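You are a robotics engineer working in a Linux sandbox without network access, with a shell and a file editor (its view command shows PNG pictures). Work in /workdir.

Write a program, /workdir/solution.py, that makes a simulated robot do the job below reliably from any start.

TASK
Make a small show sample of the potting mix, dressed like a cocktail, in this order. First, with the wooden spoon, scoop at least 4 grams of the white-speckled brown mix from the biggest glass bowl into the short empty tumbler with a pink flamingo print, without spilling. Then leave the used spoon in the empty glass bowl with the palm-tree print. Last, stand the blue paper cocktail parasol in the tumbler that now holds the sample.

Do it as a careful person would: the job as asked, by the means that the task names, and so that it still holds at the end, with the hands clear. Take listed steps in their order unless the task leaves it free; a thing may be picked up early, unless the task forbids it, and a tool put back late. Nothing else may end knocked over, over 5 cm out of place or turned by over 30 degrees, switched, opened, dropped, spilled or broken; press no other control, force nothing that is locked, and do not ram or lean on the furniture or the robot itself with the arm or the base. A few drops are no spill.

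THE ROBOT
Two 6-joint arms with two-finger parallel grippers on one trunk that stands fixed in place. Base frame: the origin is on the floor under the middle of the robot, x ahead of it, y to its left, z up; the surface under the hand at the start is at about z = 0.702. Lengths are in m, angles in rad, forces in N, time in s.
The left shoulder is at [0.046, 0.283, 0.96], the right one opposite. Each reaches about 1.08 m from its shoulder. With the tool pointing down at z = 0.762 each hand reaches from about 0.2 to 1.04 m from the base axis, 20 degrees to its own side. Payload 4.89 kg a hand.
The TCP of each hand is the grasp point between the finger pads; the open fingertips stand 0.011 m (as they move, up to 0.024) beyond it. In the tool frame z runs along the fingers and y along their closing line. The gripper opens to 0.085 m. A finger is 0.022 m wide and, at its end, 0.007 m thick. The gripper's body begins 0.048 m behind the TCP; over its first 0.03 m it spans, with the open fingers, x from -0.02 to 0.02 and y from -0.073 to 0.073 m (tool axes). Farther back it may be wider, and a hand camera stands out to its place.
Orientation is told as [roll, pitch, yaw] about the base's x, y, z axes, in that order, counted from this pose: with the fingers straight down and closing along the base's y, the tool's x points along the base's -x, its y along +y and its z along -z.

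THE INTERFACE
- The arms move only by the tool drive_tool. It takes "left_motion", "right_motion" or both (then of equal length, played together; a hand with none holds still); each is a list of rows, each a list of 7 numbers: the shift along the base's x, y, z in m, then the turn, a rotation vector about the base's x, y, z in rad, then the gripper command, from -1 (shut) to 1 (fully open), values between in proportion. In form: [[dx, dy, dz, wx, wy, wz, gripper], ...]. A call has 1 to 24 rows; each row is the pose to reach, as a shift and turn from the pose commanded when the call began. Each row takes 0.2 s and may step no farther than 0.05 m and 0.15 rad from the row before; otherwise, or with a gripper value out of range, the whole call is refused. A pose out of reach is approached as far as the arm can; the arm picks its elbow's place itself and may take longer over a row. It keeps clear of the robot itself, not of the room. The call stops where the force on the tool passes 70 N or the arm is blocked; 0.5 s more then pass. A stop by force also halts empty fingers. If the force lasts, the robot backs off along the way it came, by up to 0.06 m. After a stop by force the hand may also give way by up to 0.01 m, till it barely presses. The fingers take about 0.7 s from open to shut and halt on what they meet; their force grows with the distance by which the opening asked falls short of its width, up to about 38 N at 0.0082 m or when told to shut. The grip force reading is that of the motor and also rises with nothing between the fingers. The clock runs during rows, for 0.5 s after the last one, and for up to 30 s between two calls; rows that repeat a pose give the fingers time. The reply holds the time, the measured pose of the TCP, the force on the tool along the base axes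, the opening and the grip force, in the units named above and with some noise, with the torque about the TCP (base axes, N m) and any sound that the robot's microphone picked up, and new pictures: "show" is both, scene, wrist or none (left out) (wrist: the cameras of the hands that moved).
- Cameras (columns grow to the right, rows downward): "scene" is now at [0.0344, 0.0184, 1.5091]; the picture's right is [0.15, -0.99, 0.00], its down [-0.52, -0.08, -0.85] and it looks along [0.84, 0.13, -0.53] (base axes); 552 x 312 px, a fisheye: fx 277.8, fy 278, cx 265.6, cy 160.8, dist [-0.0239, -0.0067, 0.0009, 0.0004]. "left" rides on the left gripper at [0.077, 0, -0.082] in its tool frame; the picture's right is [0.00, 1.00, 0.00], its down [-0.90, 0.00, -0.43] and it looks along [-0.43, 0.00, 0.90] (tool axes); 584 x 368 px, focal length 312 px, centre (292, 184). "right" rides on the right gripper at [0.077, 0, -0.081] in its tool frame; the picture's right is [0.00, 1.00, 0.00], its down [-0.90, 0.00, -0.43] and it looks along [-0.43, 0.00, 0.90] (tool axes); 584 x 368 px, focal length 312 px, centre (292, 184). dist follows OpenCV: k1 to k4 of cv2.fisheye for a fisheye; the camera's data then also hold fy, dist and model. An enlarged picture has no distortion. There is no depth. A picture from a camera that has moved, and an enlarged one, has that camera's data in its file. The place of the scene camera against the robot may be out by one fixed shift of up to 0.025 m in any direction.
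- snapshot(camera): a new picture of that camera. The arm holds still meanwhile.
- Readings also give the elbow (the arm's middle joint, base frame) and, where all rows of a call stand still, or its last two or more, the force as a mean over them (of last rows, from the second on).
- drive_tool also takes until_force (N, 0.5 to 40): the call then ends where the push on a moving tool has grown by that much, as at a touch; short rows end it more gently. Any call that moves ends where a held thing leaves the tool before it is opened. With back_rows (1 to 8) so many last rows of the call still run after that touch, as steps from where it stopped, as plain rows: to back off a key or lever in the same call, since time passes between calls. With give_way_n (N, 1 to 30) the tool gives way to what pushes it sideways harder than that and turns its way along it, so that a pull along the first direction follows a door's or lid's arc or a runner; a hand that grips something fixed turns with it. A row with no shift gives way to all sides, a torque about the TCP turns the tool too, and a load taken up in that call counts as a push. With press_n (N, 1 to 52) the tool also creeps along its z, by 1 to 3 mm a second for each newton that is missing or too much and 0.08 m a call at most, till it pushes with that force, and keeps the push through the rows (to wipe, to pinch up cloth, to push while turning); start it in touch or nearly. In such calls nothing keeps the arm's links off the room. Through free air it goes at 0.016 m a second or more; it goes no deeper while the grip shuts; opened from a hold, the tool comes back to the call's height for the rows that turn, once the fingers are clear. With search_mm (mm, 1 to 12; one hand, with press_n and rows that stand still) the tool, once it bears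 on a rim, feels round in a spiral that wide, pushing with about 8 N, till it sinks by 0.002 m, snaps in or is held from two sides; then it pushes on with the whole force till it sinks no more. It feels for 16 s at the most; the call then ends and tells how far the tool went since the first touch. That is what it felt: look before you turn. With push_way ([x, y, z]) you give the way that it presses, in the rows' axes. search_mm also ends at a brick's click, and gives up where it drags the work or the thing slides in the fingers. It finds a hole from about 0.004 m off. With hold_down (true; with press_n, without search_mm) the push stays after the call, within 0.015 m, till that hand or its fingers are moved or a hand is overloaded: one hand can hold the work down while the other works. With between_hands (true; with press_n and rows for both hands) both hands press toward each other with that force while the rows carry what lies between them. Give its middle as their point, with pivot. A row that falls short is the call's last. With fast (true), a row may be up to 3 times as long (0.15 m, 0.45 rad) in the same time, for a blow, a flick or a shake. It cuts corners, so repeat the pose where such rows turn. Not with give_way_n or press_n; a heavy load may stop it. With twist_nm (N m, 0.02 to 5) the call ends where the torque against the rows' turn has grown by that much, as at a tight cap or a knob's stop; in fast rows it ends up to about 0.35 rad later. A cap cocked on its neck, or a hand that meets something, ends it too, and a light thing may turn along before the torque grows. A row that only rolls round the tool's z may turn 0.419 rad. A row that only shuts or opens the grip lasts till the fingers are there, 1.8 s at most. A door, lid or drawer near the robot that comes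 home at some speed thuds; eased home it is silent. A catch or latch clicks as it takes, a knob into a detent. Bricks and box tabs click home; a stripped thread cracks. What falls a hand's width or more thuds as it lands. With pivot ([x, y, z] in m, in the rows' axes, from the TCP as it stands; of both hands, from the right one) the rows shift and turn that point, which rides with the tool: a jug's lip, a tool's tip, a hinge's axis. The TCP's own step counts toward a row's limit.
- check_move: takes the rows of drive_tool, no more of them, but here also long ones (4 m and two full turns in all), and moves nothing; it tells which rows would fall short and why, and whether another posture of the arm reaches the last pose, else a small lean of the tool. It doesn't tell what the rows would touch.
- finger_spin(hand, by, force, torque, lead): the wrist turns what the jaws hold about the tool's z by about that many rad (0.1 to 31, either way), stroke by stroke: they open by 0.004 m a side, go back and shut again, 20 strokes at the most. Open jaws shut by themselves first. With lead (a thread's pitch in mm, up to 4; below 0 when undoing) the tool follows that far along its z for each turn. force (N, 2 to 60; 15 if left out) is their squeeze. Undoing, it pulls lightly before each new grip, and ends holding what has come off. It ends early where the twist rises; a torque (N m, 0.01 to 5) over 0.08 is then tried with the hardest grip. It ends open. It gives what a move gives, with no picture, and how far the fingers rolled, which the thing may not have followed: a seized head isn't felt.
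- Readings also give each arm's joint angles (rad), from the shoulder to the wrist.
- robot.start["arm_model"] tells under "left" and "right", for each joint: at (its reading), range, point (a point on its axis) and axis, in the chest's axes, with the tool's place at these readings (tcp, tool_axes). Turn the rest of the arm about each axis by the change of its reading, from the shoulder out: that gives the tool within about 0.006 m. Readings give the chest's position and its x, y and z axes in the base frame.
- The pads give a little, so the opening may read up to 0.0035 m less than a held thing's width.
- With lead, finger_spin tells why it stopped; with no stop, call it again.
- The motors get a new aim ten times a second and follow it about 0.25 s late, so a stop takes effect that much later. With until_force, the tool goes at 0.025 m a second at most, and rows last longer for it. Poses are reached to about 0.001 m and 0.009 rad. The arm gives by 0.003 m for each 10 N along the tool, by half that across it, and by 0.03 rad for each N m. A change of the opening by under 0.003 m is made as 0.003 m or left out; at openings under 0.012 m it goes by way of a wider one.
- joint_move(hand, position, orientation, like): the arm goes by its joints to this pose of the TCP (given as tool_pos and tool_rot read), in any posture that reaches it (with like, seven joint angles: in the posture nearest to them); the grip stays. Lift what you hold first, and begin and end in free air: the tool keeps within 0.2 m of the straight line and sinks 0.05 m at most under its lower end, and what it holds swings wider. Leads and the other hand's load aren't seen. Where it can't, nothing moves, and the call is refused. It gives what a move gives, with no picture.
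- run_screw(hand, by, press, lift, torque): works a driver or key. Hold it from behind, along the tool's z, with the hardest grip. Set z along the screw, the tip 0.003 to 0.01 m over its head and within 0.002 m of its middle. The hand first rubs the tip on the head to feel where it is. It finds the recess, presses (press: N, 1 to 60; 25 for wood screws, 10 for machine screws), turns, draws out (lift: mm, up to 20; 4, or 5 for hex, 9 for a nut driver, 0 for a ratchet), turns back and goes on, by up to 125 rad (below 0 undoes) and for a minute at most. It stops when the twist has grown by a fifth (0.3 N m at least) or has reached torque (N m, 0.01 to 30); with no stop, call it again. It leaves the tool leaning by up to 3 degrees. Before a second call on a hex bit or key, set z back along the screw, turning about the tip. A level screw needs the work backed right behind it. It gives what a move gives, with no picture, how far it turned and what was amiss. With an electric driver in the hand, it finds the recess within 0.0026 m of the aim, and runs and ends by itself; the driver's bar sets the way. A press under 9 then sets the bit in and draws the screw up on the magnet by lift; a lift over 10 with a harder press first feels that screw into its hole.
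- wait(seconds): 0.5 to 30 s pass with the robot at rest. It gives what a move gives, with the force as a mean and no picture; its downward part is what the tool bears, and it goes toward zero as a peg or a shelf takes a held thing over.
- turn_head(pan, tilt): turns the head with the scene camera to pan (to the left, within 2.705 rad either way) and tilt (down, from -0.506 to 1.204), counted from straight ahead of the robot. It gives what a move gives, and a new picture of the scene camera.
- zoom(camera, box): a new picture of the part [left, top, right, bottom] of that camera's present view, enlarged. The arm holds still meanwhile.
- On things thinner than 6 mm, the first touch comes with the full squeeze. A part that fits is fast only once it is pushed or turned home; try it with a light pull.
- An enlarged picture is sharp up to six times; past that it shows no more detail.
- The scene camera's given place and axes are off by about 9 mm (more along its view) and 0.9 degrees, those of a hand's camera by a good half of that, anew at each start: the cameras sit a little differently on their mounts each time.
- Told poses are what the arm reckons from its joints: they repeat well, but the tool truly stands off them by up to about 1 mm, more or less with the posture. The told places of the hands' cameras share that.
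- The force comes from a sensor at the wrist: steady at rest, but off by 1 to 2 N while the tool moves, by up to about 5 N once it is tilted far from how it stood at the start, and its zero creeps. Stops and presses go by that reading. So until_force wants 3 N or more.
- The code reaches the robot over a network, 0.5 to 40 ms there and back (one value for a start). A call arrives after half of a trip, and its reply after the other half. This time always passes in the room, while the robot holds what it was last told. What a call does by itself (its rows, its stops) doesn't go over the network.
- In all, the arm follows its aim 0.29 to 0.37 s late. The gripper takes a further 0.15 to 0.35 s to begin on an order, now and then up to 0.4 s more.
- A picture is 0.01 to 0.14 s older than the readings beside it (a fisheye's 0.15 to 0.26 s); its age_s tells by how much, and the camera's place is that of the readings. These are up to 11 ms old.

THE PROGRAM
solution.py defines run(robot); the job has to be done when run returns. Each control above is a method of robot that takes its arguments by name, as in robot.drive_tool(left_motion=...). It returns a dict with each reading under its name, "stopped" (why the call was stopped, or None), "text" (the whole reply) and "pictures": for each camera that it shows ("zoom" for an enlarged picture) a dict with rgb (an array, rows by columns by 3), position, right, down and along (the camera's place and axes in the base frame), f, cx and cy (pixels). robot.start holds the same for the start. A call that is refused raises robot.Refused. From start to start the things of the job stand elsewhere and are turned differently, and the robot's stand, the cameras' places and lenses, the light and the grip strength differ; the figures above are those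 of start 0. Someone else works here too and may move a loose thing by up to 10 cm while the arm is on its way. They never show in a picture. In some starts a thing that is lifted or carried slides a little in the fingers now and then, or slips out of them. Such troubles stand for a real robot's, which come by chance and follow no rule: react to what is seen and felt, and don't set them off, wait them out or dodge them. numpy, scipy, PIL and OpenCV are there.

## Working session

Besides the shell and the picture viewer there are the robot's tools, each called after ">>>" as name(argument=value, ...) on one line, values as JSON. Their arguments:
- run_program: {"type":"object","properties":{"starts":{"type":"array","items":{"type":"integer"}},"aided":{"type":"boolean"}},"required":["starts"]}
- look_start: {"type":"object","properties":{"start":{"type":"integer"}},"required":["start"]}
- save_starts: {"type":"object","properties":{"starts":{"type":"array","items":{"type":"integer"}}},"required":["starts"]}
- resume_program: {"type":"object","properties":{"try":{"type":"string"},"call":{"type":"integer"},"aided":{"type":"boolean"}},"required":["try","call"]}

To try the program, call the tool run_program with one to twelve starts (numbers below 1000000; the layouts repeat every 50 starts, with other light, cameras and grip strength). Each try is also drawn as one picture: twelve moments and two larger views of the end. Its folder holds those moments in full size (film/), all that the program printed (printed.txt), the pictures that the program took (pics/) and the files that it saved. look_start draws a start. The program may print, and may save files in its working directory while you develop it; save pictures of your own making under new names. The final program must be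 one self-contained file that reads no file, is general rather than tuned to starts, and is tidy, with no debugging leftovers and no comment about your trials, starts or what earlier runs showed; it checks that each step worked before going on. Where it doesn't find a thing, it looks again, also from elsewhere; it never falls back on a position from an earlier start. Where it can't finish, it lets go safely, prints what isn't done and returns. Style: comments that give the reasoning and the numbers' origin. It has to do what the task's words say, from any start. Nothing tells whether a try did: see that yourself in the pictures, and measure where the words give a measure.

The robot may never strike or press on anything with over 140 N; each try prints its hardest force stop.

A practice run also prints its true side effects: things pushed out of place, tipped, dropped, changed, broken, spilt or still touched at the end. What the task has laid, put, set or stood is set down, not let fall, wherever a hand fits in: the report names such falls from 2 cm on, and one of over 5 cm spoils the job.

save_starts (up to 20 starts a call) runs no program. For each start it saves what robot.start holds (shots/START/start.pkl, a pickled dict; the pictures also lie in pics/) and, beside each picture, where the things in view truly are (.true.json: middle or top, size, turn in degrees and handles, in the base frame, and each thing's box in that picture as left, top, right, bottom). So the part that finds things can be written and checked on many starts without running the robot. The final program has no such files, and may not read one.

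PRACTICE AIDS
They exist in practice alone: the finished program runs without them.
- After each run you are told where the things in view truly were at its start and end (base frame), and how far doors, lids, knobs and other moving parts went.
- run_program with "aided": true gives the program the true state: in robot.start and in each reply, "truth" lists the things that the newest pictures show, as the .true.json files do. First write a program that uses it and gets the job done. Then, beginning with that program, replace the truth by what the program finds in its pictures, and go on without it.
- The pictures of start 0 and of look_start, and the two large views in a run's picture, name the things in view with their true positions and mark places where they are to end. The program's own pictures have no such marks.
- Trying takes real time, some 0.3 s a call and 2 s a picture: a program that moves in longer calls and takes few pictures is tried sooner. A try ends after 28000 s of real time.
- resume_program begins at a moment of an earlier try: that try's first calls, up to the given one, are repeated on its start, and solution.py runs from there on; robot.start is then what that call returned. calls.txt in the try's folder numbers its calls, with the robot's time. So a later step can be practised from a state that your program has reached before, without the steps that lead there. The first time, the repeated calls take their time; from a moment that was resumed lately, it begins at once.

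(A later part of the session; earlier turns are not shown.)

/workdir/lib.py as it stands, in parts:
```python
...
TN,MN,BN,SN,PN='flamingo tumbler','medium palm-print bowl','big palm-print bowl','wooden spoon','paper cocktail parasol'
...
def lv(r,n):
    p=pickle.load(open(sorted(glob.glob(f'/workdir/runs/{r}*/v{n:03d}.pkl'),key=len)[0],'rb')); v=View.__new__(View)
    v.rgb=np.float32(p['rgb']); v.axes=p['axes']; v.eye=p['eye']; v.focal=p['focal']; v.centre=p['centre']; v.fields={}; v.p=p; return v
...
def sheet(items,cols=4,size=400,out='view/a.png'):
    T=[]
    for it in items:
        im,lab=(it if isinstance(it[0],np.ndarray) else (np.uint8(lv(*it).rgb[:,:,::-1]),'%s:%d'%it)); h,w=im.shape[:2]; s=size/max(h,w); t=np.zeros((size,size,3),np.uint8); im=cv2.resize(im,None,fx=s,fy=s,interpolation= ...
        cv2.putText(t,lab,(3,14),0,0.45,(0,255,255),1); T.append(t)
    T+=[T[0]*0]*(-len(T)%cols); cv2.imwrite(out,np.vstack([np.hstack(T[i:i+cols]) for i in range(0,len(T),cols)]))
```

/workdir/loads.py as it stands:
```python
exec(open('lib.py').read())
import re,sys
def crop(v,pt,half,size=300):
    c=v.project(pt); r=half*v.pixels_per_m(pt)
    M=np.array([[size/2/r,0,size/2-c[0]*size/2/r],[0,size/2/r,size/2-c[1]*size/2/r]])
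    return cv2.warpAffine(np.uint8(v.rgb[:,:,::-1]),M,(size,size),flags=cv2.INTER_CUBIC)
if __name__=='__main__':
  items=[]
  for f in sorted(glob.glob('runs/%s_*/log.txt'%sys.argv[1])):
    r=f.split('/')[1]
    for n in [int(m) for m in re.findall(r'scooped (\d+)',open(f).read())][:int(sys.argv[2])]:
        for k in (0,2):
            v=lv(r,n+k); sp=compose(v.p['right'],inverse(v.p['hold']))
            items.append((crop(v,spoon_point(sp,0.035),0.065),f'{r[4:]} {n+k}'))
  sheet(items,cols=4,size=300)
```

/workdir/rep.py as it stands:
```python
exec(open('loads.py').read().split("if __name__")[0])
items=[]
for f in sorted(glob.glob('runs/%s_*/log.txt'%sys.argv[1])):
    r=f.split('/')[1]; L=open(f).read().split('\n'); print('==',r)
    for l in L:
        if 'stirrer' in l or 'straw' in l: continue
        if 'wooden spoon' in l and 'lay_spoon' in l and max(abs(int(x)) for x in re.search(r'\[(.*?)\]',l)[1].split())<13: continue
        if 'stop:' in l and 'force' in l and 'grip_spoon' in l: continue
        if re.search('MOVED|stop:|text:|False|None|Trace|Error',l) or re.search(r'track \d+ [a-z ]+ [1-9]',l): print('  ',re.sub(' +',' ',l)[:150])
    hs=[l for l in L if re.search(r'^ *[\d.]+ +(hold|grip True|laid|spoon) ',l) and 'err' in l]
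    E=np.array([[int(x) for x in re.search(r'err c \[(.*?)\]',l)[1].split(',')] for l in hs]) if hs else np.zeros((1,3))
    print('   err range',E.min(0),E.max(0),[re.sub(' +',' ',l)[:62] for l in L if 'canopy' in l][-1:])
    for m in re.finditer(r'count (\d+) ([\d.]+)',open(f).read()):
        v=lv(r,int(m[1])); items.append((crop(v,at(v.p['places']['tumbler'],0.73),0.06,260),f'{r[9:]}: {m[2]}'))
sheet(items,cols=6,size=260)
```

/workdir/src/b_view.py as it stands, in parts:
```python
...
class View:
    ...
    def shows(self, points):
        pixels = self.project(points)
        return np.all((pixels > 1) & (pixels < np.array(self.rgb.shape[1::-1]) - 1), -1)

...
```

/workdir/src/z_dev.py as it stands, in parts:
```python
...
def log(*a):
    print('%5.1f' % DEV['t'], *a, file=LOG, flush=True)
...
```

>>> run_program(starts=[12,1,13,15,16,17,18,19], aided=true)

```text
start 12: the program ran to its end; ended at 240 s after 176 calls; force stops 0; side effects: none; picture: runs/033_start12/film.png
truly, at the start (base frame, m): wooden spoon middle [0.545, -0.065, 0.71], turned 88.0 degrees; big palm-print bowl middle [0.9, -0.006, 0.758], turned -90.0 degrees; flamingo tumbler middle [0.432, 0.031, 0.745], turned -37.0 degrees; medium palm-print bowl middle [0.675, -0.075, 0.742], turned -85.0 degrees; paper cocktail parasol middle [0.921, 0.219, 0.83], turned -85.0 degrees; small flamingo bowl middle [0.71, 0.295, 0.738], turned -35.0 degrees; plain glass tumbler middle [0.615, 0.425, 0.745], turned -20.0 degrees; palm-print tumbler middle [0.74, 0.435, 0.745], turned 0.0 degrees; flour scoop middle [0.565, 0.23, 0.723], turned -86.0 degrees; small palm-print bowl middle [0.725, 0.125, 0.738], turned -70.0 degrees; potted tradescantia middle [0.909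, 0.358, 0.863], turned -90.0 degrees; tall flamingo glass middle [0.929, 0.22, 0.782], turned -90.0 degrees; small nursery pot middle [0.595, -0.32, 0.744], turned -90.0 degrees; potted climbing plant middle [0.79, -0.27, 0.815], turned -90.0 degrees
truly, at the end (base frame, m): wooden spoon middle [0.604, -0.107, 0.789], turned 24.0 degrees; big palm-print bowl middle [0.9, -0.006, 0.758], turned -90.0 degrees; flamingo tumbler middle [0.432, 0.031, 0.745], turned -37.0 degrees; medium palm-print bowl middle [0.675, -0.075, 0.742], turned -85.0 degrees; paper cocktail parasol middle [0.411, 0.019, 0.76], turned -84.0 degrees; plain glass tumbler middle [0.615, 0.425, 0.745], turned -20.0 degrees; small nursery pot middle [0.595, -0.32, 0.744], turned -90.0 degrees; kitchen scale tare button middle [0.549, -0.58, 0.721], slid to -0.0 (shut 0.0, open 0.002)
truly, parts that move: kitchen scale tare button slides from 0 (shut) to 2 (open) mm: -0 at the start, -0 to -0 on the way, -0 at the end; left table drawer slides from 0 (shut) to 300 (open) mm: 0 at the start, 0 to 0 on the way, 0 at the end; right table drawer slides from 0 (shut) to 300 (open) mm: 0 at the start, 0 to 0 on the way, 0 at the end; pull-out reading board slides from 0 (shut) to 150 (open) mm: 150 at the start, 150 to 150 on the way, 150 at the end
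count 14.3
Done.

start 1: the program ran to its end; ended at 334 s after 220 calls; force stops 0; side effects: none; picture: runs/033_start1/film.png
truly, at the start (base frame, m): wooden spoon middle [0.545, -0.115, 0.71], turned 88.0 degrees; big palm-print bowl middle [0.9, -0.056, 0.758], turned -90.0 degrees; flamingo tumbler middle [0.391, 0.049, 0.745], turned -131.0 degrees; medium palm-print bowl middle [0.675, -0.125, 0.742], turned -85.0 degrees; paper cocktail parasol middle [0.921, 0.169, 0.83], turned -85.0 degrees; potted climbing plant middle [0.79, -0.32, 0.815], turned -90.0 degrees; flour scoop middle [0.565, 0.18, 0.723], turned -86.0 degrees; small flamingo bowl middle [0.71, 0.245, 0.738], turned -35.0 degrees; small nursery pot middle [0.595, -0.37, 0.744], turned -90.0 degrees; plain glass tumbler middle [0.615, 0.375, 0.745], turned -20.0 degrees; small palm-print bowl middle [0.725, 0.075, 0.738], turned -70.0 degrees; palm-print tumbler middle [0.74, 0.385, 0.745], turned 0.0 degrees; flamingo tumbler middle [0.979, -0.21, 0.745], turned -90.0 degrees; potted tradescantia middle [0.909, 0.308, 0.863], turned -90.0 degrees; tall flamingo glass middle [0.929, 0.17, 0.782], turned -90.0 degrees; kitchen scale middle [0.635, -0.575, 0.711], turned -90.0 degrees
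truly, at the end (base frame, m): wooden spoon middle [0.601, -0.151, 0.789], turned 19.0 degrees; big palm-print bowl middle [0.9, -0.056, 0.758], turned -90.0 degrees; flamingo tumbler middle [0.391, 0.049, 0.745], turned -131.0 degrees; medium palm-print bowl middle [0.675, -0.125, 0.742], turned -85.0 degrees; paper cocktail parasol middle [0.37, 0.037, 0.76], turned -84.0 degrees; small nursery pot middle [0.595, -0.37, 0.744], turned -90.0 degrees; plain glass tumbler middle [0.615, 0.375, 0.745], turned -20.0 degrees
truly, parts that move: kitchen scale tare button slides from 0 (shut) to 2 (open) mm: -0 at the start, -0 to -0 on the way, -0 at the end; left table drawer slides from 0 (shut) to 300 (open) mm: 0 at the start, 0 to 0 on the way, 0 at the end; pull-out reading board slides from 0 (shut) to 150 (open) mm: 150 at the start, 150 to 150 on the way, 150 at the end
count 10.9
count 17.7
Done.

start 13: the program ran to its end; ended at 135 s after 98 calls; force stops 0; side effects: mixing bowl was pushed out of place; picture: runs/033_start13/film.png
truly, at the start (base frame, m): wooden spoon middle [0.495, -0.165, 0.71], turned 88.0 degrees; big palm-print bowl middle [0.85, -0.106, 0.758], turned -90.0 degrees; flamingo tumbler middle [0.287, -0.025, 0.745], turned -120.0 degrees; medium palm-print bowl middle [0.625, -0.175, 0.742], turned -85.0 degrees; paper cocktail parasol middle [0.871, 0.119, 0.83], turned -85.0 degrees; small flamingo bowl middle [0.66, 0.195, 0.738], turned -35.0 degrees; plain glass tumbler middle [0.565, 0.325, 0.745], turned -20.0 degrees; palm-print tumbler middle [0.69, 0.335, 0.745], turned 0.0 degrees; flamingo stirrer middle [0.888, 0.129, 0.808], turned -89.0 degrees; flour scoop middle [0.515, 0.13,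 0.723], turned -86.0 degrees; spotted paper straw middle [0.892, 0.115, 0.825], turned -88.0 degrees; small palm-print bowl middle [0.675, 0.025, 0.738], turned -70.0 degrees; potted tradescantia middle [0.859, 0.259, 0.863], turned -90.0 degrees; tall flamingo glass middle [0.879, 0.12, 0.782], turned -90.0 degrees; small nursery pot middle [0.545, -0.42, 0.744], turned -90.0 degrees; potted climbing plant middle [0.74, -0.37, 0.815], turned -90.0 degrees
truly, at the end (base frame, m): wooden spoon middle [0.495, -0.166, 0.71], turned 88.0 degrees; big palm-print bowl middle [0.978, -0.066, 0.758], turned -90.0 degrees; flamingo tumbler middle [0.287, -0.025, 0.745], turned -120.0 degrees; medium palm-print bowl middle [0.612, -0.232, 0.742], turned -85.0 degrees; paper cocktail parasol middle [0.871, 0.119, 0.83], turned -85.0 degrees; small nursery pot middle [0.545, -0.42, 0.744], turned -90.0 degrees; plain glass tumbler middle [0.565, 0.325, 0.745], turned -20.0 degrees
truly, parts that move: left table drawer slides from 0 (shut) to 300 (open) mm: 0 at the start, 0 to 0 on the way, 0 at the end; right table drawer slides from 0 (shut) to 300 (open) mm: 0 at the start, 0 to 0 on the way, 0 at the end
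Stopped: the big bowl doesn't stay in sight and in place. Not done: scoop the sample into the tumbler; leave the spoon in the empty bowl; stand the parasol in the tumbler

start 15: the program ran to its end; ended at 240 s after 175 calls; force stops 0; side effects: none; picture: runs/033_start15/film.png
truly, at the start (base frame, m): wooden spoon middle [0.545, -0.165, 0.71], turned 88.0 degrees; big palm-print bowl middle [0.9, -0.106, 0.758], turned -90.0 degrees; flamingo tumbler middle [0.37, -0.064, 0.745], turned -128.0 degrees; medium palm-print bowl middle [0.675, -0.175, 0.742], turned -85.0 degrees; paper cocktail parasol middle [0.921, 0.119, 0.83], turned -85.0 degrees; small nursery pot middle [0.595, -0.42, 0.744], turned -90.0 degrees; potted climbing plant middle [0.79, -0.37, 0.815], turned -90.0 degrees; small flamingo bowl middle [0.71, 0.195, 0.738], turned -35.0 degrees; plain glass tumbler middle [0.615, 0.325, 0.745], turned -20.0 degrees; flour scoop middle [0.565, 0.13, 0.723], turned -86.0 degrees; palm-print tumbler middle [0.74, 0.335, 0.745], turned 0.0 degrees; flamingo stirrer middle [0.938, 0.129, 0.808], turned -89.0 degrees; small palm-print bowl middle [0.725, 0.025, 0.738], turned -70.0 degrees; spotted paper straw middle [0.942, 0.115, 0.825], turned -88.0 degrees; kitchen scale middle [0.635, -0.625, 0.711], turned -90.0 degrees; potted tradescantia middle [0.909, 0.258, 0.863], turned -90.0 degrees
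truly, at the end (base frame, m): wooden spoon middle [0.6, -0.197, 0.789], turned 15.0 degrees; big palm-print bowl middle [0.9, -0.106, 0.758], turned -90.0 degrees; flamingo tumbler middle [0.37, -0.064, 0.745], turned -128.0 degrees; medium palm-print bowl middle [0.675, -0.175, 0.742], turned -85.0 degrees; paper cocktail parasol middle [0.349, -0.077, 0.759], turned -85.0 degrees; small nursery pot middle [0.595, -0.42, 0.744], turned -90.0 degrees
truly, parts that move: kitchen scale tare button slides from 0 (shut) to 2 (open) mm: -0 at the start, -0 to -0 on the way, -0 at the end; left table drawer slides from 0 (shut) to 300 (open) mm: 0 at the start, 0 to 0 on the way, 0 at the end; pull-out reading board slides from 0 (shut) to 150 (open) mm: 150 at the start, 150 to 150 on the way, 150 at the end
count 14.0
Done.

start 16: the program ran to its end; ended at 378 s after 250 calls; force stops 0; side effects: none; picture: runs/033_start16/film.png
truly, at the start (base frame, m): wooden spoon middle [0.545, -0.115, 0.71], turned 88.0 degrees; big palm-print bowl middle [0.9, -0.056, 0.758], turned -90.0 degrees; flamingo tumbler middle [0.434, 0.053, 0.745], turned -92.0 degrees; medium palm-print bowl middle [0.675, -0.125, 0.742], turned -85.0 degrees; paper cocktail parasol middle [0.921, 0.169, 0.83], turned -85.0 degrees; potted climbing plant middle [0.79, -0.32, 0.815], turned -90.0 degrees; small nursery pot middle [0.595, -0.37, 0.744], turned -90.0 degrees; flour scoop middle [0.565, 0.18, 0.723], turned -86.0 degrees; small flamingo bowl middle [0.71, 0.245, 0.738], turned -35.0 degrees; plain glass tumbler middle [0.615, 0.375, 0.745], turned -20.0 degrees; small palm-print bowl middle [0.725, 0.075, 0.738], turned -70.0 degrees
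truly, at the end (base frame, m): wooden spoon middle [0.601, -0.148, 0.789], turned 19.0 degrees; big palm-print bowl middle [0.9, -0.056, 0.758], turned -90.0 degrees; flamingo tumbler middle [0.434, 0.053, 0.745], turned -92.0 degrees; medium palm-print bowl middle [0.675, -0.125, 0.742], turned -85.0 degrees; paper cocktail parasol middle [0.413, 0.043, 0.759], turned -85.0 degrees; small nursery pot middle [0.595, -0.37, 0.744], turned -90.0 degrees; plain glass tumbler middle [0.615, 0.375, 0.745], turned -20.0 degrees
truly, parts that move: kitchen scale tare button slides from 0 (shut) to 2 (open) mm: -0 at the start, -0 to -0 on the way, -0 at the end; left table drawer slides from 0 (shut) to 300 (open) mm: 0 at the start, 0 to 0 on the way, 0 at the end; right table drawer slides from 0 (shut) to 300 (open) mm: 0 at the start, 0 to 0 on the way, 0 at the end; pull-out reading board slides from 0 (shut) to 150 (open) mm: 150 at the start, 150 to 150 on the way, 150 at the end
count 0.2
count 6.0
count 13.1
Done.

start 17: the program ran to its end; ended at 339 s after 220 calls; force stops 0; side effects: none; picture: runs/033_start17/film.png
truly, at the start (base frame, m): wooden spoon middle [0.545, -0.165, 0.71], turned 88.0 degrees; big palm-print bowl middle [0.9, -0.106, 0.758], turned -90.0 degrees; flamingo tumbler middle [0.442, -0.047, 0.745], turned -22.0 degrees; medium palm-print bowl middle [0.675, -0.175, 0.742], turned -85.0 degrees; paper cocktail parasol middle [0.921, 0.119, 0.83], turned -85.0 degrees; small nursery pot middle [0.595, -0.42, 0.744], turned -90.0 degrees; flour scoop middle [0.565, 0.13, 0.723], turned -86.0 degrees; potted climbing plant middle [0.79, -0.37, 0.815], turned -90.0 degrees; plain glass tumbler middle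 [0.615, 0.325, 0.745], turned -20.0 degrees; small flamingo bowl middle [0.71, 0.195, 0.738], turned -35.0 degrees; palm-print tumbler middle [0.74, 0.335, 0.745], turned 0.0 degrees; small palm-print bowl middle [0.725, 0.025, 0.738], turned -70.0 degrees
truly, at the end (base frame, m): wooden spoon middle [0.599, -0.195, 0.789], turned 15.0 degrees; big palm-print bowl middle [0.9, -0.106, 0.758], turned -90.0 degrees; flamingo tumbler middle [0.442, -0.047, 0.745], turned -22.0 degrees; medium palm-print bowl middle [0.675, -0.175, 0.742], turned -85.0 degrees; paper cocktail parasol middle [0.42, -0.06, 0.76], turned -86.0 degrees; small nursery pot middle [0.595, -0.42, 0.744], turned -90.0 degrees
truly, parts that move: left table drawer slides from 0 (shut) to 300 (open) mm: 0 at the start, 0 to 0 on the way, 0 at the end; right table drawer slides from 0 (shut) to 300 (open) mm: 0 at the start, 0 to 0 on the way, 0 at the end; pull-out reading board slides from 0 (shut) to 150 (open) mm: 150 at the start, 150 to 150 on the way, 150 at the end
count 8.4
count 13.8
Done.

start 18: the program ran to its end; ended at 317 s after 235 calls; force stops 0; side effects: none; picture: runs/033_start18/film.png
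truly, at the start (base frame, m): wooden spoon middle [0.545, -0.165, 0.71], turned 88.0 degrees; big palm-print bowl middle [0.9, -0.106, 0.758], turned -90.0 degrees; flamingo tumbler middle [0.331, -0.028, 0.745], turned 107.0 degrees; medium palm-print bowl middle [0.675, -0.175, 0.742], turned -85.0 degrees; paper cocktail parasol middle [0.921, 0.119, 0.83], turned -85.0 degrees; flour scoop middle [0.565, 0.13, 0.723], turned -86.0 degrees; small flamingo bowl middle [0.71, 0.195, 0.738], turned -35.0 degrees; small nursery pot middle [0.595, -0.42, 0.744], turned -90.0 degrees; plain glass tumbler middle [0.615, 0.325, 0.745], turned -20.0 degrees; potted climbing plant middle [0.79, -0.37, 0.815], turned -90.0 degrees; small palm-print bowl middle [0.725, 0.025, 0.738], turned -70.0 degrees; palm-print tumbler middle [0.74, 0.335, 0.745], turned 0.0 degrees
truly, at the end (base frame, m): wooden spoon middle [0.602, -0.196, 0.788], turned 14.0 degrees; big palm-print bowl middle [0.9, -0.106, 0.758], turned -90.0 degrees; flamingo tumbler middle [0.331, -0.028, 0.745], turned 107.0 degrees; medium palm-print bowl middle [0.675, -0.175, 0.742], turned -85.0 degrees; paper cocktail parasol middle [0.723, 0.015, 0.775], turned 7.0 degrees; small nursery pot middle [0.595, -0.42, 0.744], turned -90.0 degrees
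truly, parts that move: left table drawer slides from 0 (shut) to 300 (open) mm: 0 at the start, 0 to 0 on the way, 0 at the end; right table drawer slides from 0 (shut) to 300 (open) mm: 0 at the start, 0 to 0 on the way, 0 at the end; pull-out reading board slides from 0 (shut) to 150 (open) mm: 150 at the start, 150 to 150 on the way, 150 at the end
count 13.7
Stopped: the parasol is nowhere to be seen. Not done: stand the parasol in the tumbler

start 19: the program ran to its end; ended at 235 s after 172 calls; force stops 0; side effects: none; picture: runs/033_start19/film.png
truly, at the start (base frame, m): wooden spoon middle [0.495, -0.165, 0.71], turned 88.0 degrees; big palm-print bowl middle [0.85, -0.105, 0.758], turned -90.0 degrees; flamingo tumbler middle [0.308, -0.058, 0.745], turned -37.0 degrees; medium palm-print bowl middle [0.625, -0.175, 0.742], turned -85.0 degrees; paper cocktail parasol middle [0.871, 0.12, 0.83], turned -85.0 degrees; flour scoop middle [0.515, 0.13, 0.723], turned -86.0 degrees; small flamingo bowl middle [0.66, 0.195, 0.738], turned -35.0 degrees; plain glass tumbler middle [0.565, 0.325, 0.745], turned -20.0 degrees; small palm-print bowl middle [0.675, 0.025, 0.738], turned -70.0 degrees; palm-print tumbler middle [0.69, 0.335, 0.745], turned 0.0 degrees; small nursery pot middle [0.545, -0.42, 0.744], turned -90.0 degrees; potted climbing plant middle [0.74, -0.37, 0.815], turned -90.0 degrees; tall flamingo glass middle [0.879, 0.121, 0.782], turned -90.0 degrees; potted tradescantia middle [0.859, 0.259, 0.863], turned -90.0 degrees
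truly, at the end (base frame, m): wooden spoon middle [0.55, -0.195, 0.789], turned 16.0 degrees; big palm-print bowl middle [0.85, -0.105, 0.758], turned -90.0 degrees; flamingo tumbler middle [0.308, -0.058, 0.745], turned -37.0 degrees; medium palm-print bowl middle [0.625, -0.175, 0.742], turned -85.0 degrees; paper cocktail parasol middle [0.287, -0.069, 0.76], turned -84.0 degrees; small nursery pot middle [0.545, -0.42, 0.744], turned -90.0 degrees; plain glass tumbler middle [0.565, 0.325, 0.745], turned -20.0 degrees
truly, parts that move: left table drawer slides from 0 (shut) to 300 (open) mm: 0 at the start, 0 to 0 on the way, 0 at the end; pull-out reading board slides from 0 (shut) to 150 (open) mm: 150 at the start, 150 to 150 on the way, 150 at the end
count 12.5
Done.
```

```bash
cd /workdir && sed -i "s/    for l in L:/    for l in L:\n        if 'stirrer' in l or 'straw' in l: continue/" rep.py && python3 rep.py 033
```

```text
== 033_start1
   151.2 stop: stopped in row 2 (right hand): the force fill_tumbler>lay_spoon
   243.2 stop: stopped in row 2 (right hand): the force fill_tumbler>lay_spoon
   321.8 stop: stopped in row 2 (left hand): the force stand_parasol>set_parasol
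   err range [-13  -1  -7] [3 1 3] ['329.5 canopy 66 [364 35 784] [-14.3 6.2] miss 0.2 [-1 0 3]']
== 033_start12
   149.8 stop: stopped in row 2 (right hand): the force fill_tumbler>lay_spoon
   228.1 stop: stopped in row 2 (left hand): the force stand_parasol>set_parasol
   err range [-3 -1 -6] [7 2 1] ['235.5 canopy 51 [406 17 784] [-14. 5.7] miss 0.2 [-1 -1 3]']
== 033_start13
    46.1 * MOVED medium palm-print bowl [-13 -57 0] tilt 0 fill_tumbler>take_spoon_to_work>carry_spoon>grip_spoon>close_in
    46.1 track 11 empty bowl 35 q 0.49 [ 5 22]
    46.1 still 11 False
    47.2 grip False [-250 18] 0.0 [0 0] -0.0 0.0276
    65.7 track 14 empty bowl 23 q 0.61 [ 0 -1]
    65.7 still 14 False
    65.7 grip False [-283 20] 10.0 [0 0] -0.0 0.028
   102.9 * MOVED big palm-print bowl [16 5 0] tilt 0 fill_tumbler>take_spoon_to_work>carry_spoon>lay_spoon>bring_spoon>close_in
   102.9 track 21 big bowl 16 q 0.40 [-3 -1]
   104.1 * MOVED big palm-print bowl [24 8 0] tilt 0 fill_tumbler>take_spoon_to_work>carry_spoon>lay_spoon>bring_spoon>close_in
   104.1 track 22 big bowl 26 q 0.42 [-2 -2]
   105.4 * MOVED big palm-print bowl [21 6 0] tilt 0 fill_tumbler>take_spoon_to_work>carry_spoon>lay_spoon>bring_spoon>close_in
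   105.4 track 23 big bowl 23 q 0.49 [-1 -2]
   106.6 * MOVED big palm-print bowl [24 7 0] tilt 0 fill_tumbler>take_spoon_to_work>carry_spoon>lay_spoon>bring_spoon>close_in
   106.6 track 24 big bowl 23 q 0.48 [-2 -3]
   107.8 * MOVED big palm-print bowl [21 7 0] tilt 0 fill_tumbler>take_spoon_to_work>carry_spoon>lay_spoon>bring_spoon>close_in
   107.8 track 25 big bowl 22 q 0.51 [-3 -1]
   109.1 * MOVED big palm-print bowl [22 7 0] tilt 0 fill_tumbler>take_spoon_to_work>carry_spoon>lay_spoon>bring_spoon>close_in
   109.1 track 26 big bowl 23 q 0.50 [-2 -1]
   err range [-32  -1 -91] [2 0 0] []
== 033_start15
   err range [-4 -2 -6] [2 2 2] ['234.5 canopy 53 [340 -77 784] [-16.2 1.8] miss 0.2 [ 2 -1 2]']
== 033_start16
    55.8 stop: stopped in row 6 (right hand): the held fill_tumbler>take_spoon_to_work>carry_spoon>lay_spoon>bring_spoon>close_in
   193.2 stop: stopped in row 2 (right hand): the force fill_tumbler>lay_spoon
   287.5 stop: stopped in row 2 (right hand): the force fill_tumbler>lay_spoon
   365.2 stop: stopped in row 2 (left hand): the force stand_parasol>set_parasol
   err range [-17  -4  -6] [1 1 2] ['373.0 canopy 76 [404 44 783] [-14.8 4.6] miss 0.1 [ 2 -3 3]']
== 033_start17
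    69.2 stop: stopped in row 2 (right hand): the force fill_tumbler>take_spoon_to_work>carry_spoon>lay_spoon
   err range [-4 -3 -5] [7 0 4] ['333.6 canopy 66 [413 -59 785] [-13.2 4.4] miss 0.1 [ 1 -3 3]']
== 033_start18
   145.8 stop: stopped in row 2 (right hand): the force fill_tumbler>lay_spoon
   213.0 stop: stopped in row 10 (left hand): the held stand_parasol>set_parasol>close_in
   213.0 text: heard: thud stand_parasol>set_parasol>close_in
   err range [-5 -2 -7] [3 3 0] ['311.6 canopy 72 [1048 164 334] [-60. 0.] miss inf [ 219 -149 5']
== 033_start19
   145.8 stop: stopped in row 2 (right hand): the force fill_tumbler>lay_spoon
   221.6 stop: stopped in row 2 (left hand): the force stand_parasol>set_parasol
   err range [-4 -2 -6] [3 0 2] ['228.9 canopy 51 [279 -69 784] [-14.9 5.6] miss 0.2 [ 1 -2 3]']
```

```bash
cd /workdir && sed -n '/^ 7[0-9]/,$p' runs/033_start13/log.txt | cut -c1-130 | grep -v MOVED | head -30; grep -n "hold\|laid\|grip\|spoon [0-9]\|count\|scooped" runs/033_start1[67]/log.txt | cut -c15-130; cat > t.py <<'EOF'
exec(open('loads.py').read().split("if __name__")[0])
it=[('033_start13',n) for n in (19,20,21,24)]
for r in ('033_start16','033_start17','033_start1'):
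    for m in re.finditer(r'scooped (\d+)',open(f'runs/{r}/log.txt').read()): it.append((r,int(m[1])))
it+=[('033_start18',n) for n in (47,48)]
sheet(it,cols=4,size=400)
EOF
python3 t.py
```

```text
 75.7 spoon 15 [499 -17 708] [87.9  0. ] q 0.56 err c [2, -1, 0] h [1, -1, 0]
 84.2   track 17 empty bowl 0.0 q 0.60 [ 0 -1]
 84.2   still 17 True
 85.4   track 18 empty bowl 0.0 q 0.60 [ 0 -1]
 85.4   still 18 True
 86.6   track 19 empty bowl 0.0 q 0.60 [ 0 -1]
 86.6   still 19 True
 88.9    stop: stopped in row 2 (right hand): the force fill_tumbler>take_spoon_to_work>carry_spoon>grip_spoon
 89.9   track 20 empty bowl 0.0 q 0.60 [ 0 -1]
 89.9   still 20 True
 92.0 grip True [-287   20] 20.0 [-287   20] 20.0 0.0128 err c [2, 0, -3] h [3, 1, -2]
102.9   hold 21 [-292   18] 35.7 q 0.07 err c [-10, 0, -66] h [-4, 1, -40]
102.9   track 21 big bowl 16 q 0.40 [-3 -1]
104.1   hold 22 [-289   18] 32.6 q 0.10 err c [-10, 0, -69] h [-4, 0, -41]
104.1   track 22 big bowl 26 q 0.42 [-2 -2]
105.4   hold 23 [-291   20] 22.2 q 0.09 err c [-31, 0, -91] h [-19, 0, -53]
105.4   track 23 big bowl 23 q 0.49 [-1 -2]
106.6   hold 24 [-291   20] 22.4 q 0.10 err c [-31, 0, -90] h [-19, 1, -53]
106.6   track 24 big bowl 23 q 0.48 [-2 -3]
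107.8   hold 25 [-288   20] 22.8 q 0.10 err c [-28, 0, -90] h [-15, 1, -52]
107.8   track 25 big bowl 22 q 0.51 [-3 -1]
109.1   hold 26 [-293   20] 23.0 q 0.16 err c [-32, 0, -89] h [-19, 0, -52]
109.1   track 26 big bowl 23 q 0.50 [-2 -1]
134.9 end; real 105 s
16/log.txt:4: 37.6 spoon 8 [549  39 708] [88.3  0. ] q 0.59 err c [-5, -1, 0] h [-5, 1, 0]
16/log.txt:11: 51.1    stop: stopped in row 2 (right hand): the force fill_tumbler>take_spoon_to_work>carry_spoon>gr
16/log.txt:14: 54.1 grip True [-250   18] 0.0 [-250   18] 0.0 0.0124 err c [-5, 0, -2] h [-5, 0, -2]
16/log.txt:17: 63.4 count 15 0.2
16/log.txt:18: 78.4 spoon 18 [547  39 708] [88.8  0. ] q 0.56 err c [-5, 0, 0] h [-5, 1, 0]
16/log.txt:25: 91.8    stop: stopped in row 2 (right hand): the force fill_tumbler>take_spoon_to_work>carry_spoon>gr
16/log.txt:28: 95.1 grip True [-250   18] 0.0 [-250   18] 0.0 0.0124 err c [-5, 0, -2] h [-5, 0, -2]
16/log.txt:29:105.7   hold 24 [-256   18] 6.0 q 0.30 err c [-10, -1, 1] h [-9, 0, 1]
16/log.txt:33:113.2 laid big bowl 20.2 err c [-6, -2, -2] h [-6, -2, -1]
16/log.txt:34:117.2 spoon 26 [944 -33 760] [20.1 20. ] q 0.47 err c [-1, -3, 2] h [0, -3, 2]
16/log.txt:47:126.3 grip True [-145    6] 36.0 [-145    6] 36.0 0.0107 err c [0, -1, 2] h [1, 0, 2]
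16/log.txt:48:132.8   hold 32 [-154    6] 36.5 q 0.33 err c [-9, -1, 1] h [-9, 0, 2]
16/log.txt:51:154.2 scooped 34
16/log.txt:52:161.7   hold 35 [-151    7] 34.6 q 0.28 err c [-5, 0, 2] h [-5, 1, 4]
16/log.txt:54:162.9   hold 36 [-149    6] 36.0 q 0.34 err c [-4, 1, 1] h [-3, 0, 2]
16/log.txt:57:188.7   hold 37 [-149    6] 39.4 q 0.21 err c [-17, -1, -5] h [-16, 0, -10]
16/log.txt:61:196.5 laid big bowl 20.0 err c [-15, -1, -6] h [-15, -2, -4]
16/log.txt:63:204.1 count 40 6.0
16/log.txt:64:208.5 spoon 41 [929 -18 754] [26.7 22.8] q 0.46 err c [-4, -3, 1] h [-4, -2, 2]
16/log.txt:77:218.0 grip True [-140    6] 36.0 [-140    6] 36.0 0.0111 err c [-3, -1, 1] h [-4, -1, 3]
16/log.txt:78:225.5   hold 47 [-141    6] 35.9 q 0.20 err c [-5, -1, 2] h [-4, -1, 3]
16/log.txt:81:247.2 scooped 49
16/log.txt:82:255.8   hold 50 [-141    6] 37.0 q 0.31 err c [-5, 0, 2] h [-4, 1, 2]
16/log.txt:84:257.0   hold 51 [-141    6] 37.5 q 0.34 err c [-4, 0, 1] h [-3, 1, 1]
16/log.txt:87:282.8   hold 52 [-136    7] 35.4 q 0.34 err c [-3, 0, -3] h [-3, -1, -3]
16/log.txt:91:290.9 laid big bowl 19.8 err c [-3, -2, -3] h [-3, -1, -3]
16/log.txt:93:298.5 count 55 13.1
16/log.txt:94:302.6 spoon 56 [952 -27 755] [20.7 20.4] q 0.40 err c [-9, -4, 2] h [-8, -3, 2]
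16/log.txt:107:312.3 grip True [-220   10] 0.0 [-220   10] 0.0 0.0124 err c [-9, -1, 2] h [-8, 0, 2]
16/log.txt:108:320.5   hold 62 [-218   10] 2.7 q 0.45 err c [-7, -1, 2] h [-6, 0, 3]
16/log.txt:112:329.7 laid empty bowl 31.7 err c [1, -1, -6] h [2, -1, -5]
16/log.txt:113:334.3 spoon 64 [ 721 -101  706] [20.1 31.1] q 0.44 err c [-4, -3, 2] h [-3, -3, 4]
17/log.txt:4: 36.5 spoon 8 [548 -17 708] [88.  0.] q 0.53 err c [1, -3, 0] h [1, -2, 0]
17/log.txt:11: 50.0    stop: stopped in row 2 (right hand): the force fill_tumbler>take_spoon_to_work>carry_spoon>gr
17/log.txt:14: 53.1 grip True [-250   18] 0.0 [-250   18] 0.0 0.0122 err c [1, -2, -1] h [2, 0, -1]
17/log.txt:15: 64.2   hold 14 [-248   18] -0.1 q 0.33 err c [4, -1, -1] h [5, 0, -1]
17/log.txt:19: 72.6 laid big bowl 20.0 err c [4, 0, -1] h [4, 0, -1]
17/log.txt:20: 77.0 spoon 16 [952 -90 756] [16.5 20.7] q 0.47 err c [-1, 0, 2] h [-1, 0, 2]
17/log.txt:33: 86.4 grip True [-145    6] 36.0 [-145    6] 36.0 0.0109 err c [0, -1, 3] h [0, 0, 2]
17/log.txt:34: 88.2   hold 22 [-148    7] 35.6 q 0.33 err c [-4, 0, 2] h [-4, 0, 3]
17/log.txt:37:109.7 scooped 24
17/log.txt:38:118.0   hold 25 [-147    6] 35.7 q 0.32 err c [-3, 0, 2] h [-2, -1, 2]
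17/log.txt:40:119.3   hold 26 [-147    7] 35.5 q 0.33 err c [-3, -1, 2] h [-3, 0, 3]
17/log.txt:43:145.3   hold 27 [-148    6] 35.8 q 0.31 err c [-4, -1, 2] h [-4, -1, 3]
17/log.txt:47:153.5 laid big bowl 20.1 err c [7, -3, -2] h [7, -3, 2]
17/log.txt:49:162.8 count 30 8.4
17/log.txt:50:166.9 spoon 31 [947 -93 742] [16.5 25.1] q 0.42 err c [1, -1, 4] h [2, -1, 3]
17/log.txt:63:176.4 grip True [-145    6] 36.0 [-145    6] 36.0 0.0112 err c [1, 0, 4] h [1, -1, 3]
17/log.txt:64:183.1   hold 37 [-148    7] 34.2 q 0.21 err c [-3, 0, 4] h [-2, -1, 6]
17/log.txt:67:204.9 scooped 39
17/log.txt:68:212.8   hold 40 [-147    7] 34.8 q 0.25 err c [-2, -1, 3] h [-1, 0, 4]
17/log.txt:70:214.1   hold 41 [-149    6] 35.8 q 0.25 err c [-4, -1, 3] h [-4, 0, 3]
17/log.txt:73:240.1   hold 42 [-150    7] 34.5 q 0.27 err c [-4, 0, 4] h [-3, 0, 4]
17/log.txt:77:248.4 laid big bowl 19.9 err c [4, -2, -1] h [4, -1, 1]
17/log.txt:79:257.7 count 45 13.8
17/log.txt:80:261.8 spoon 46 [948 -94 755] [15.9 21.6] q 0.40 err c [3, 0, 3] h [3, 0, 3]
17/log.txt:93:271.8 grip True [-220   10] 0.0 [-220   10] 0.0 0.0122 err c [3, -1, 1] h [4, 0, 2]
17/log.txt:94:280.1   hold 52 [-225   10] 0.0 q 0.32 err c [-1, -1, 2] h [-1, 0, 2]
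17/log.txt:98:289.7 laid empty bowl 31.7 err c [2, 0, -5] h [3, 0, -2]
17/log.txt:99:294.4 spoon 54 [ 715 -165  704] [14.4 34. ] q 0.39 err c [2, 0, 2] h [3, -1, 2]
```

View /workdir/view/a.png

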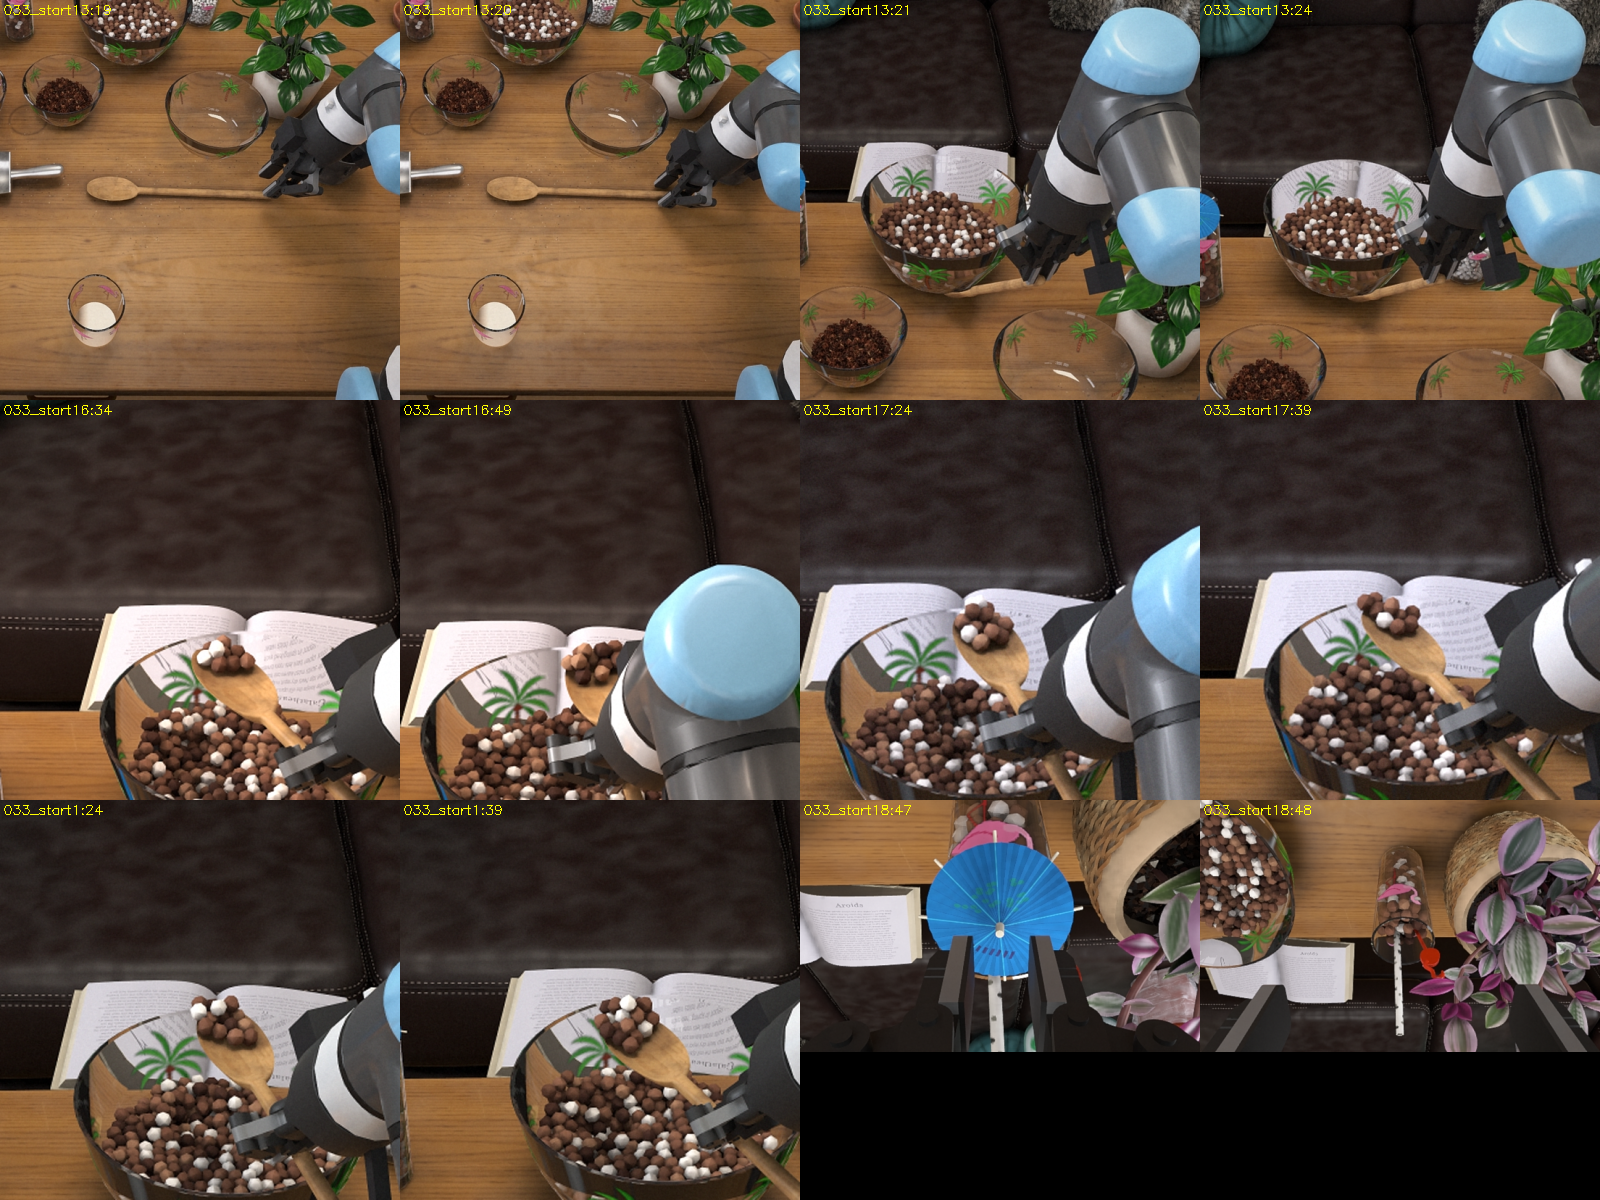

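```bash
cd /workdir && sed -n '/^21[0-9]/,$p' runs/033_start18/log.txt | cut -c1-130 | awk 'NR%5==1' | head -20; ls runs/033_start18/*.pkl | tail -1; grep -n "drive_tool" runs/033_start18/calls.txt | awk -F'[ :]+' '{print}' | sed -n '95,112p' | cut -c1-110; cat > t.py <<'EOF'
exec(open('loads.py').read().split("if __name__")[0])
it=[]
for n in range(49,61):
    v=lv('033_start18',n); t=v.p['truth'][PN]; c=np.array(t['centre'])
    if v.shows(c): it.append((crop(v,c,0.09,400),f"{n} {v.p['cam']}"))
print(t)
sheet(it,cols=4,size=400)
EOF
python3 t.py
```

```text
210.4 parasol taken True 0.0032 [ 3 -1 -4]
224.7   canopy 52 [1230  -20  296] [ 0. 25.] miss inf [-507  234  447]
228.9   canopy 54 [984   5 290] [ 0. 25.] miss inf [-261  213  464]
239.6   canopy 58 [984   6 317] [ 0. 25.] miss inf [-261  200  440]
269.0   canopy 64 [816  34 613] [ 33.2 -19.7] miss 2.5 [-167  -47  101]
297.5   canopy 69 [807  60 567] [-58.4  65.2] miss 2.6 [133 145 145]
311.6   canopy 72 [1048  164  334] [-25.   0.] miss inf [-108 -149  565]
runs/033_start18/v072.pkl
198:198 259.3 s drive_tool
200:200 263.1 s drive_tool
202:202 267.4 s drive_tool
205:205 269.0 s drive_tool
208:208 273.1 s drive_tool
210:210 276.1 s drive_tool
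212:212 279.4 s drive_tool
214:214 282.6 s drive_tool
216:216 287.1 s drive_tool
218:218 291.6 s drive_tool
220:220 296.0 s drive_tool
223:223 297.5 s drive_tool
226:226 301.8 s drive_tool
228:228 305.5 s drive_tool
230:230 310.2 s drive_tool
233:233 311.6 s drive_tool
235:235 317.1 s drive_tool
{'name': 'paper cocktail parasol', 'centre': [0.723, 0.015, 0.775], 'size': [0.067, 0.067, 0.1], 'yaw': 7.0, 'tilt': 154, 'foot_top_z': [0.71, 0.84]}
```

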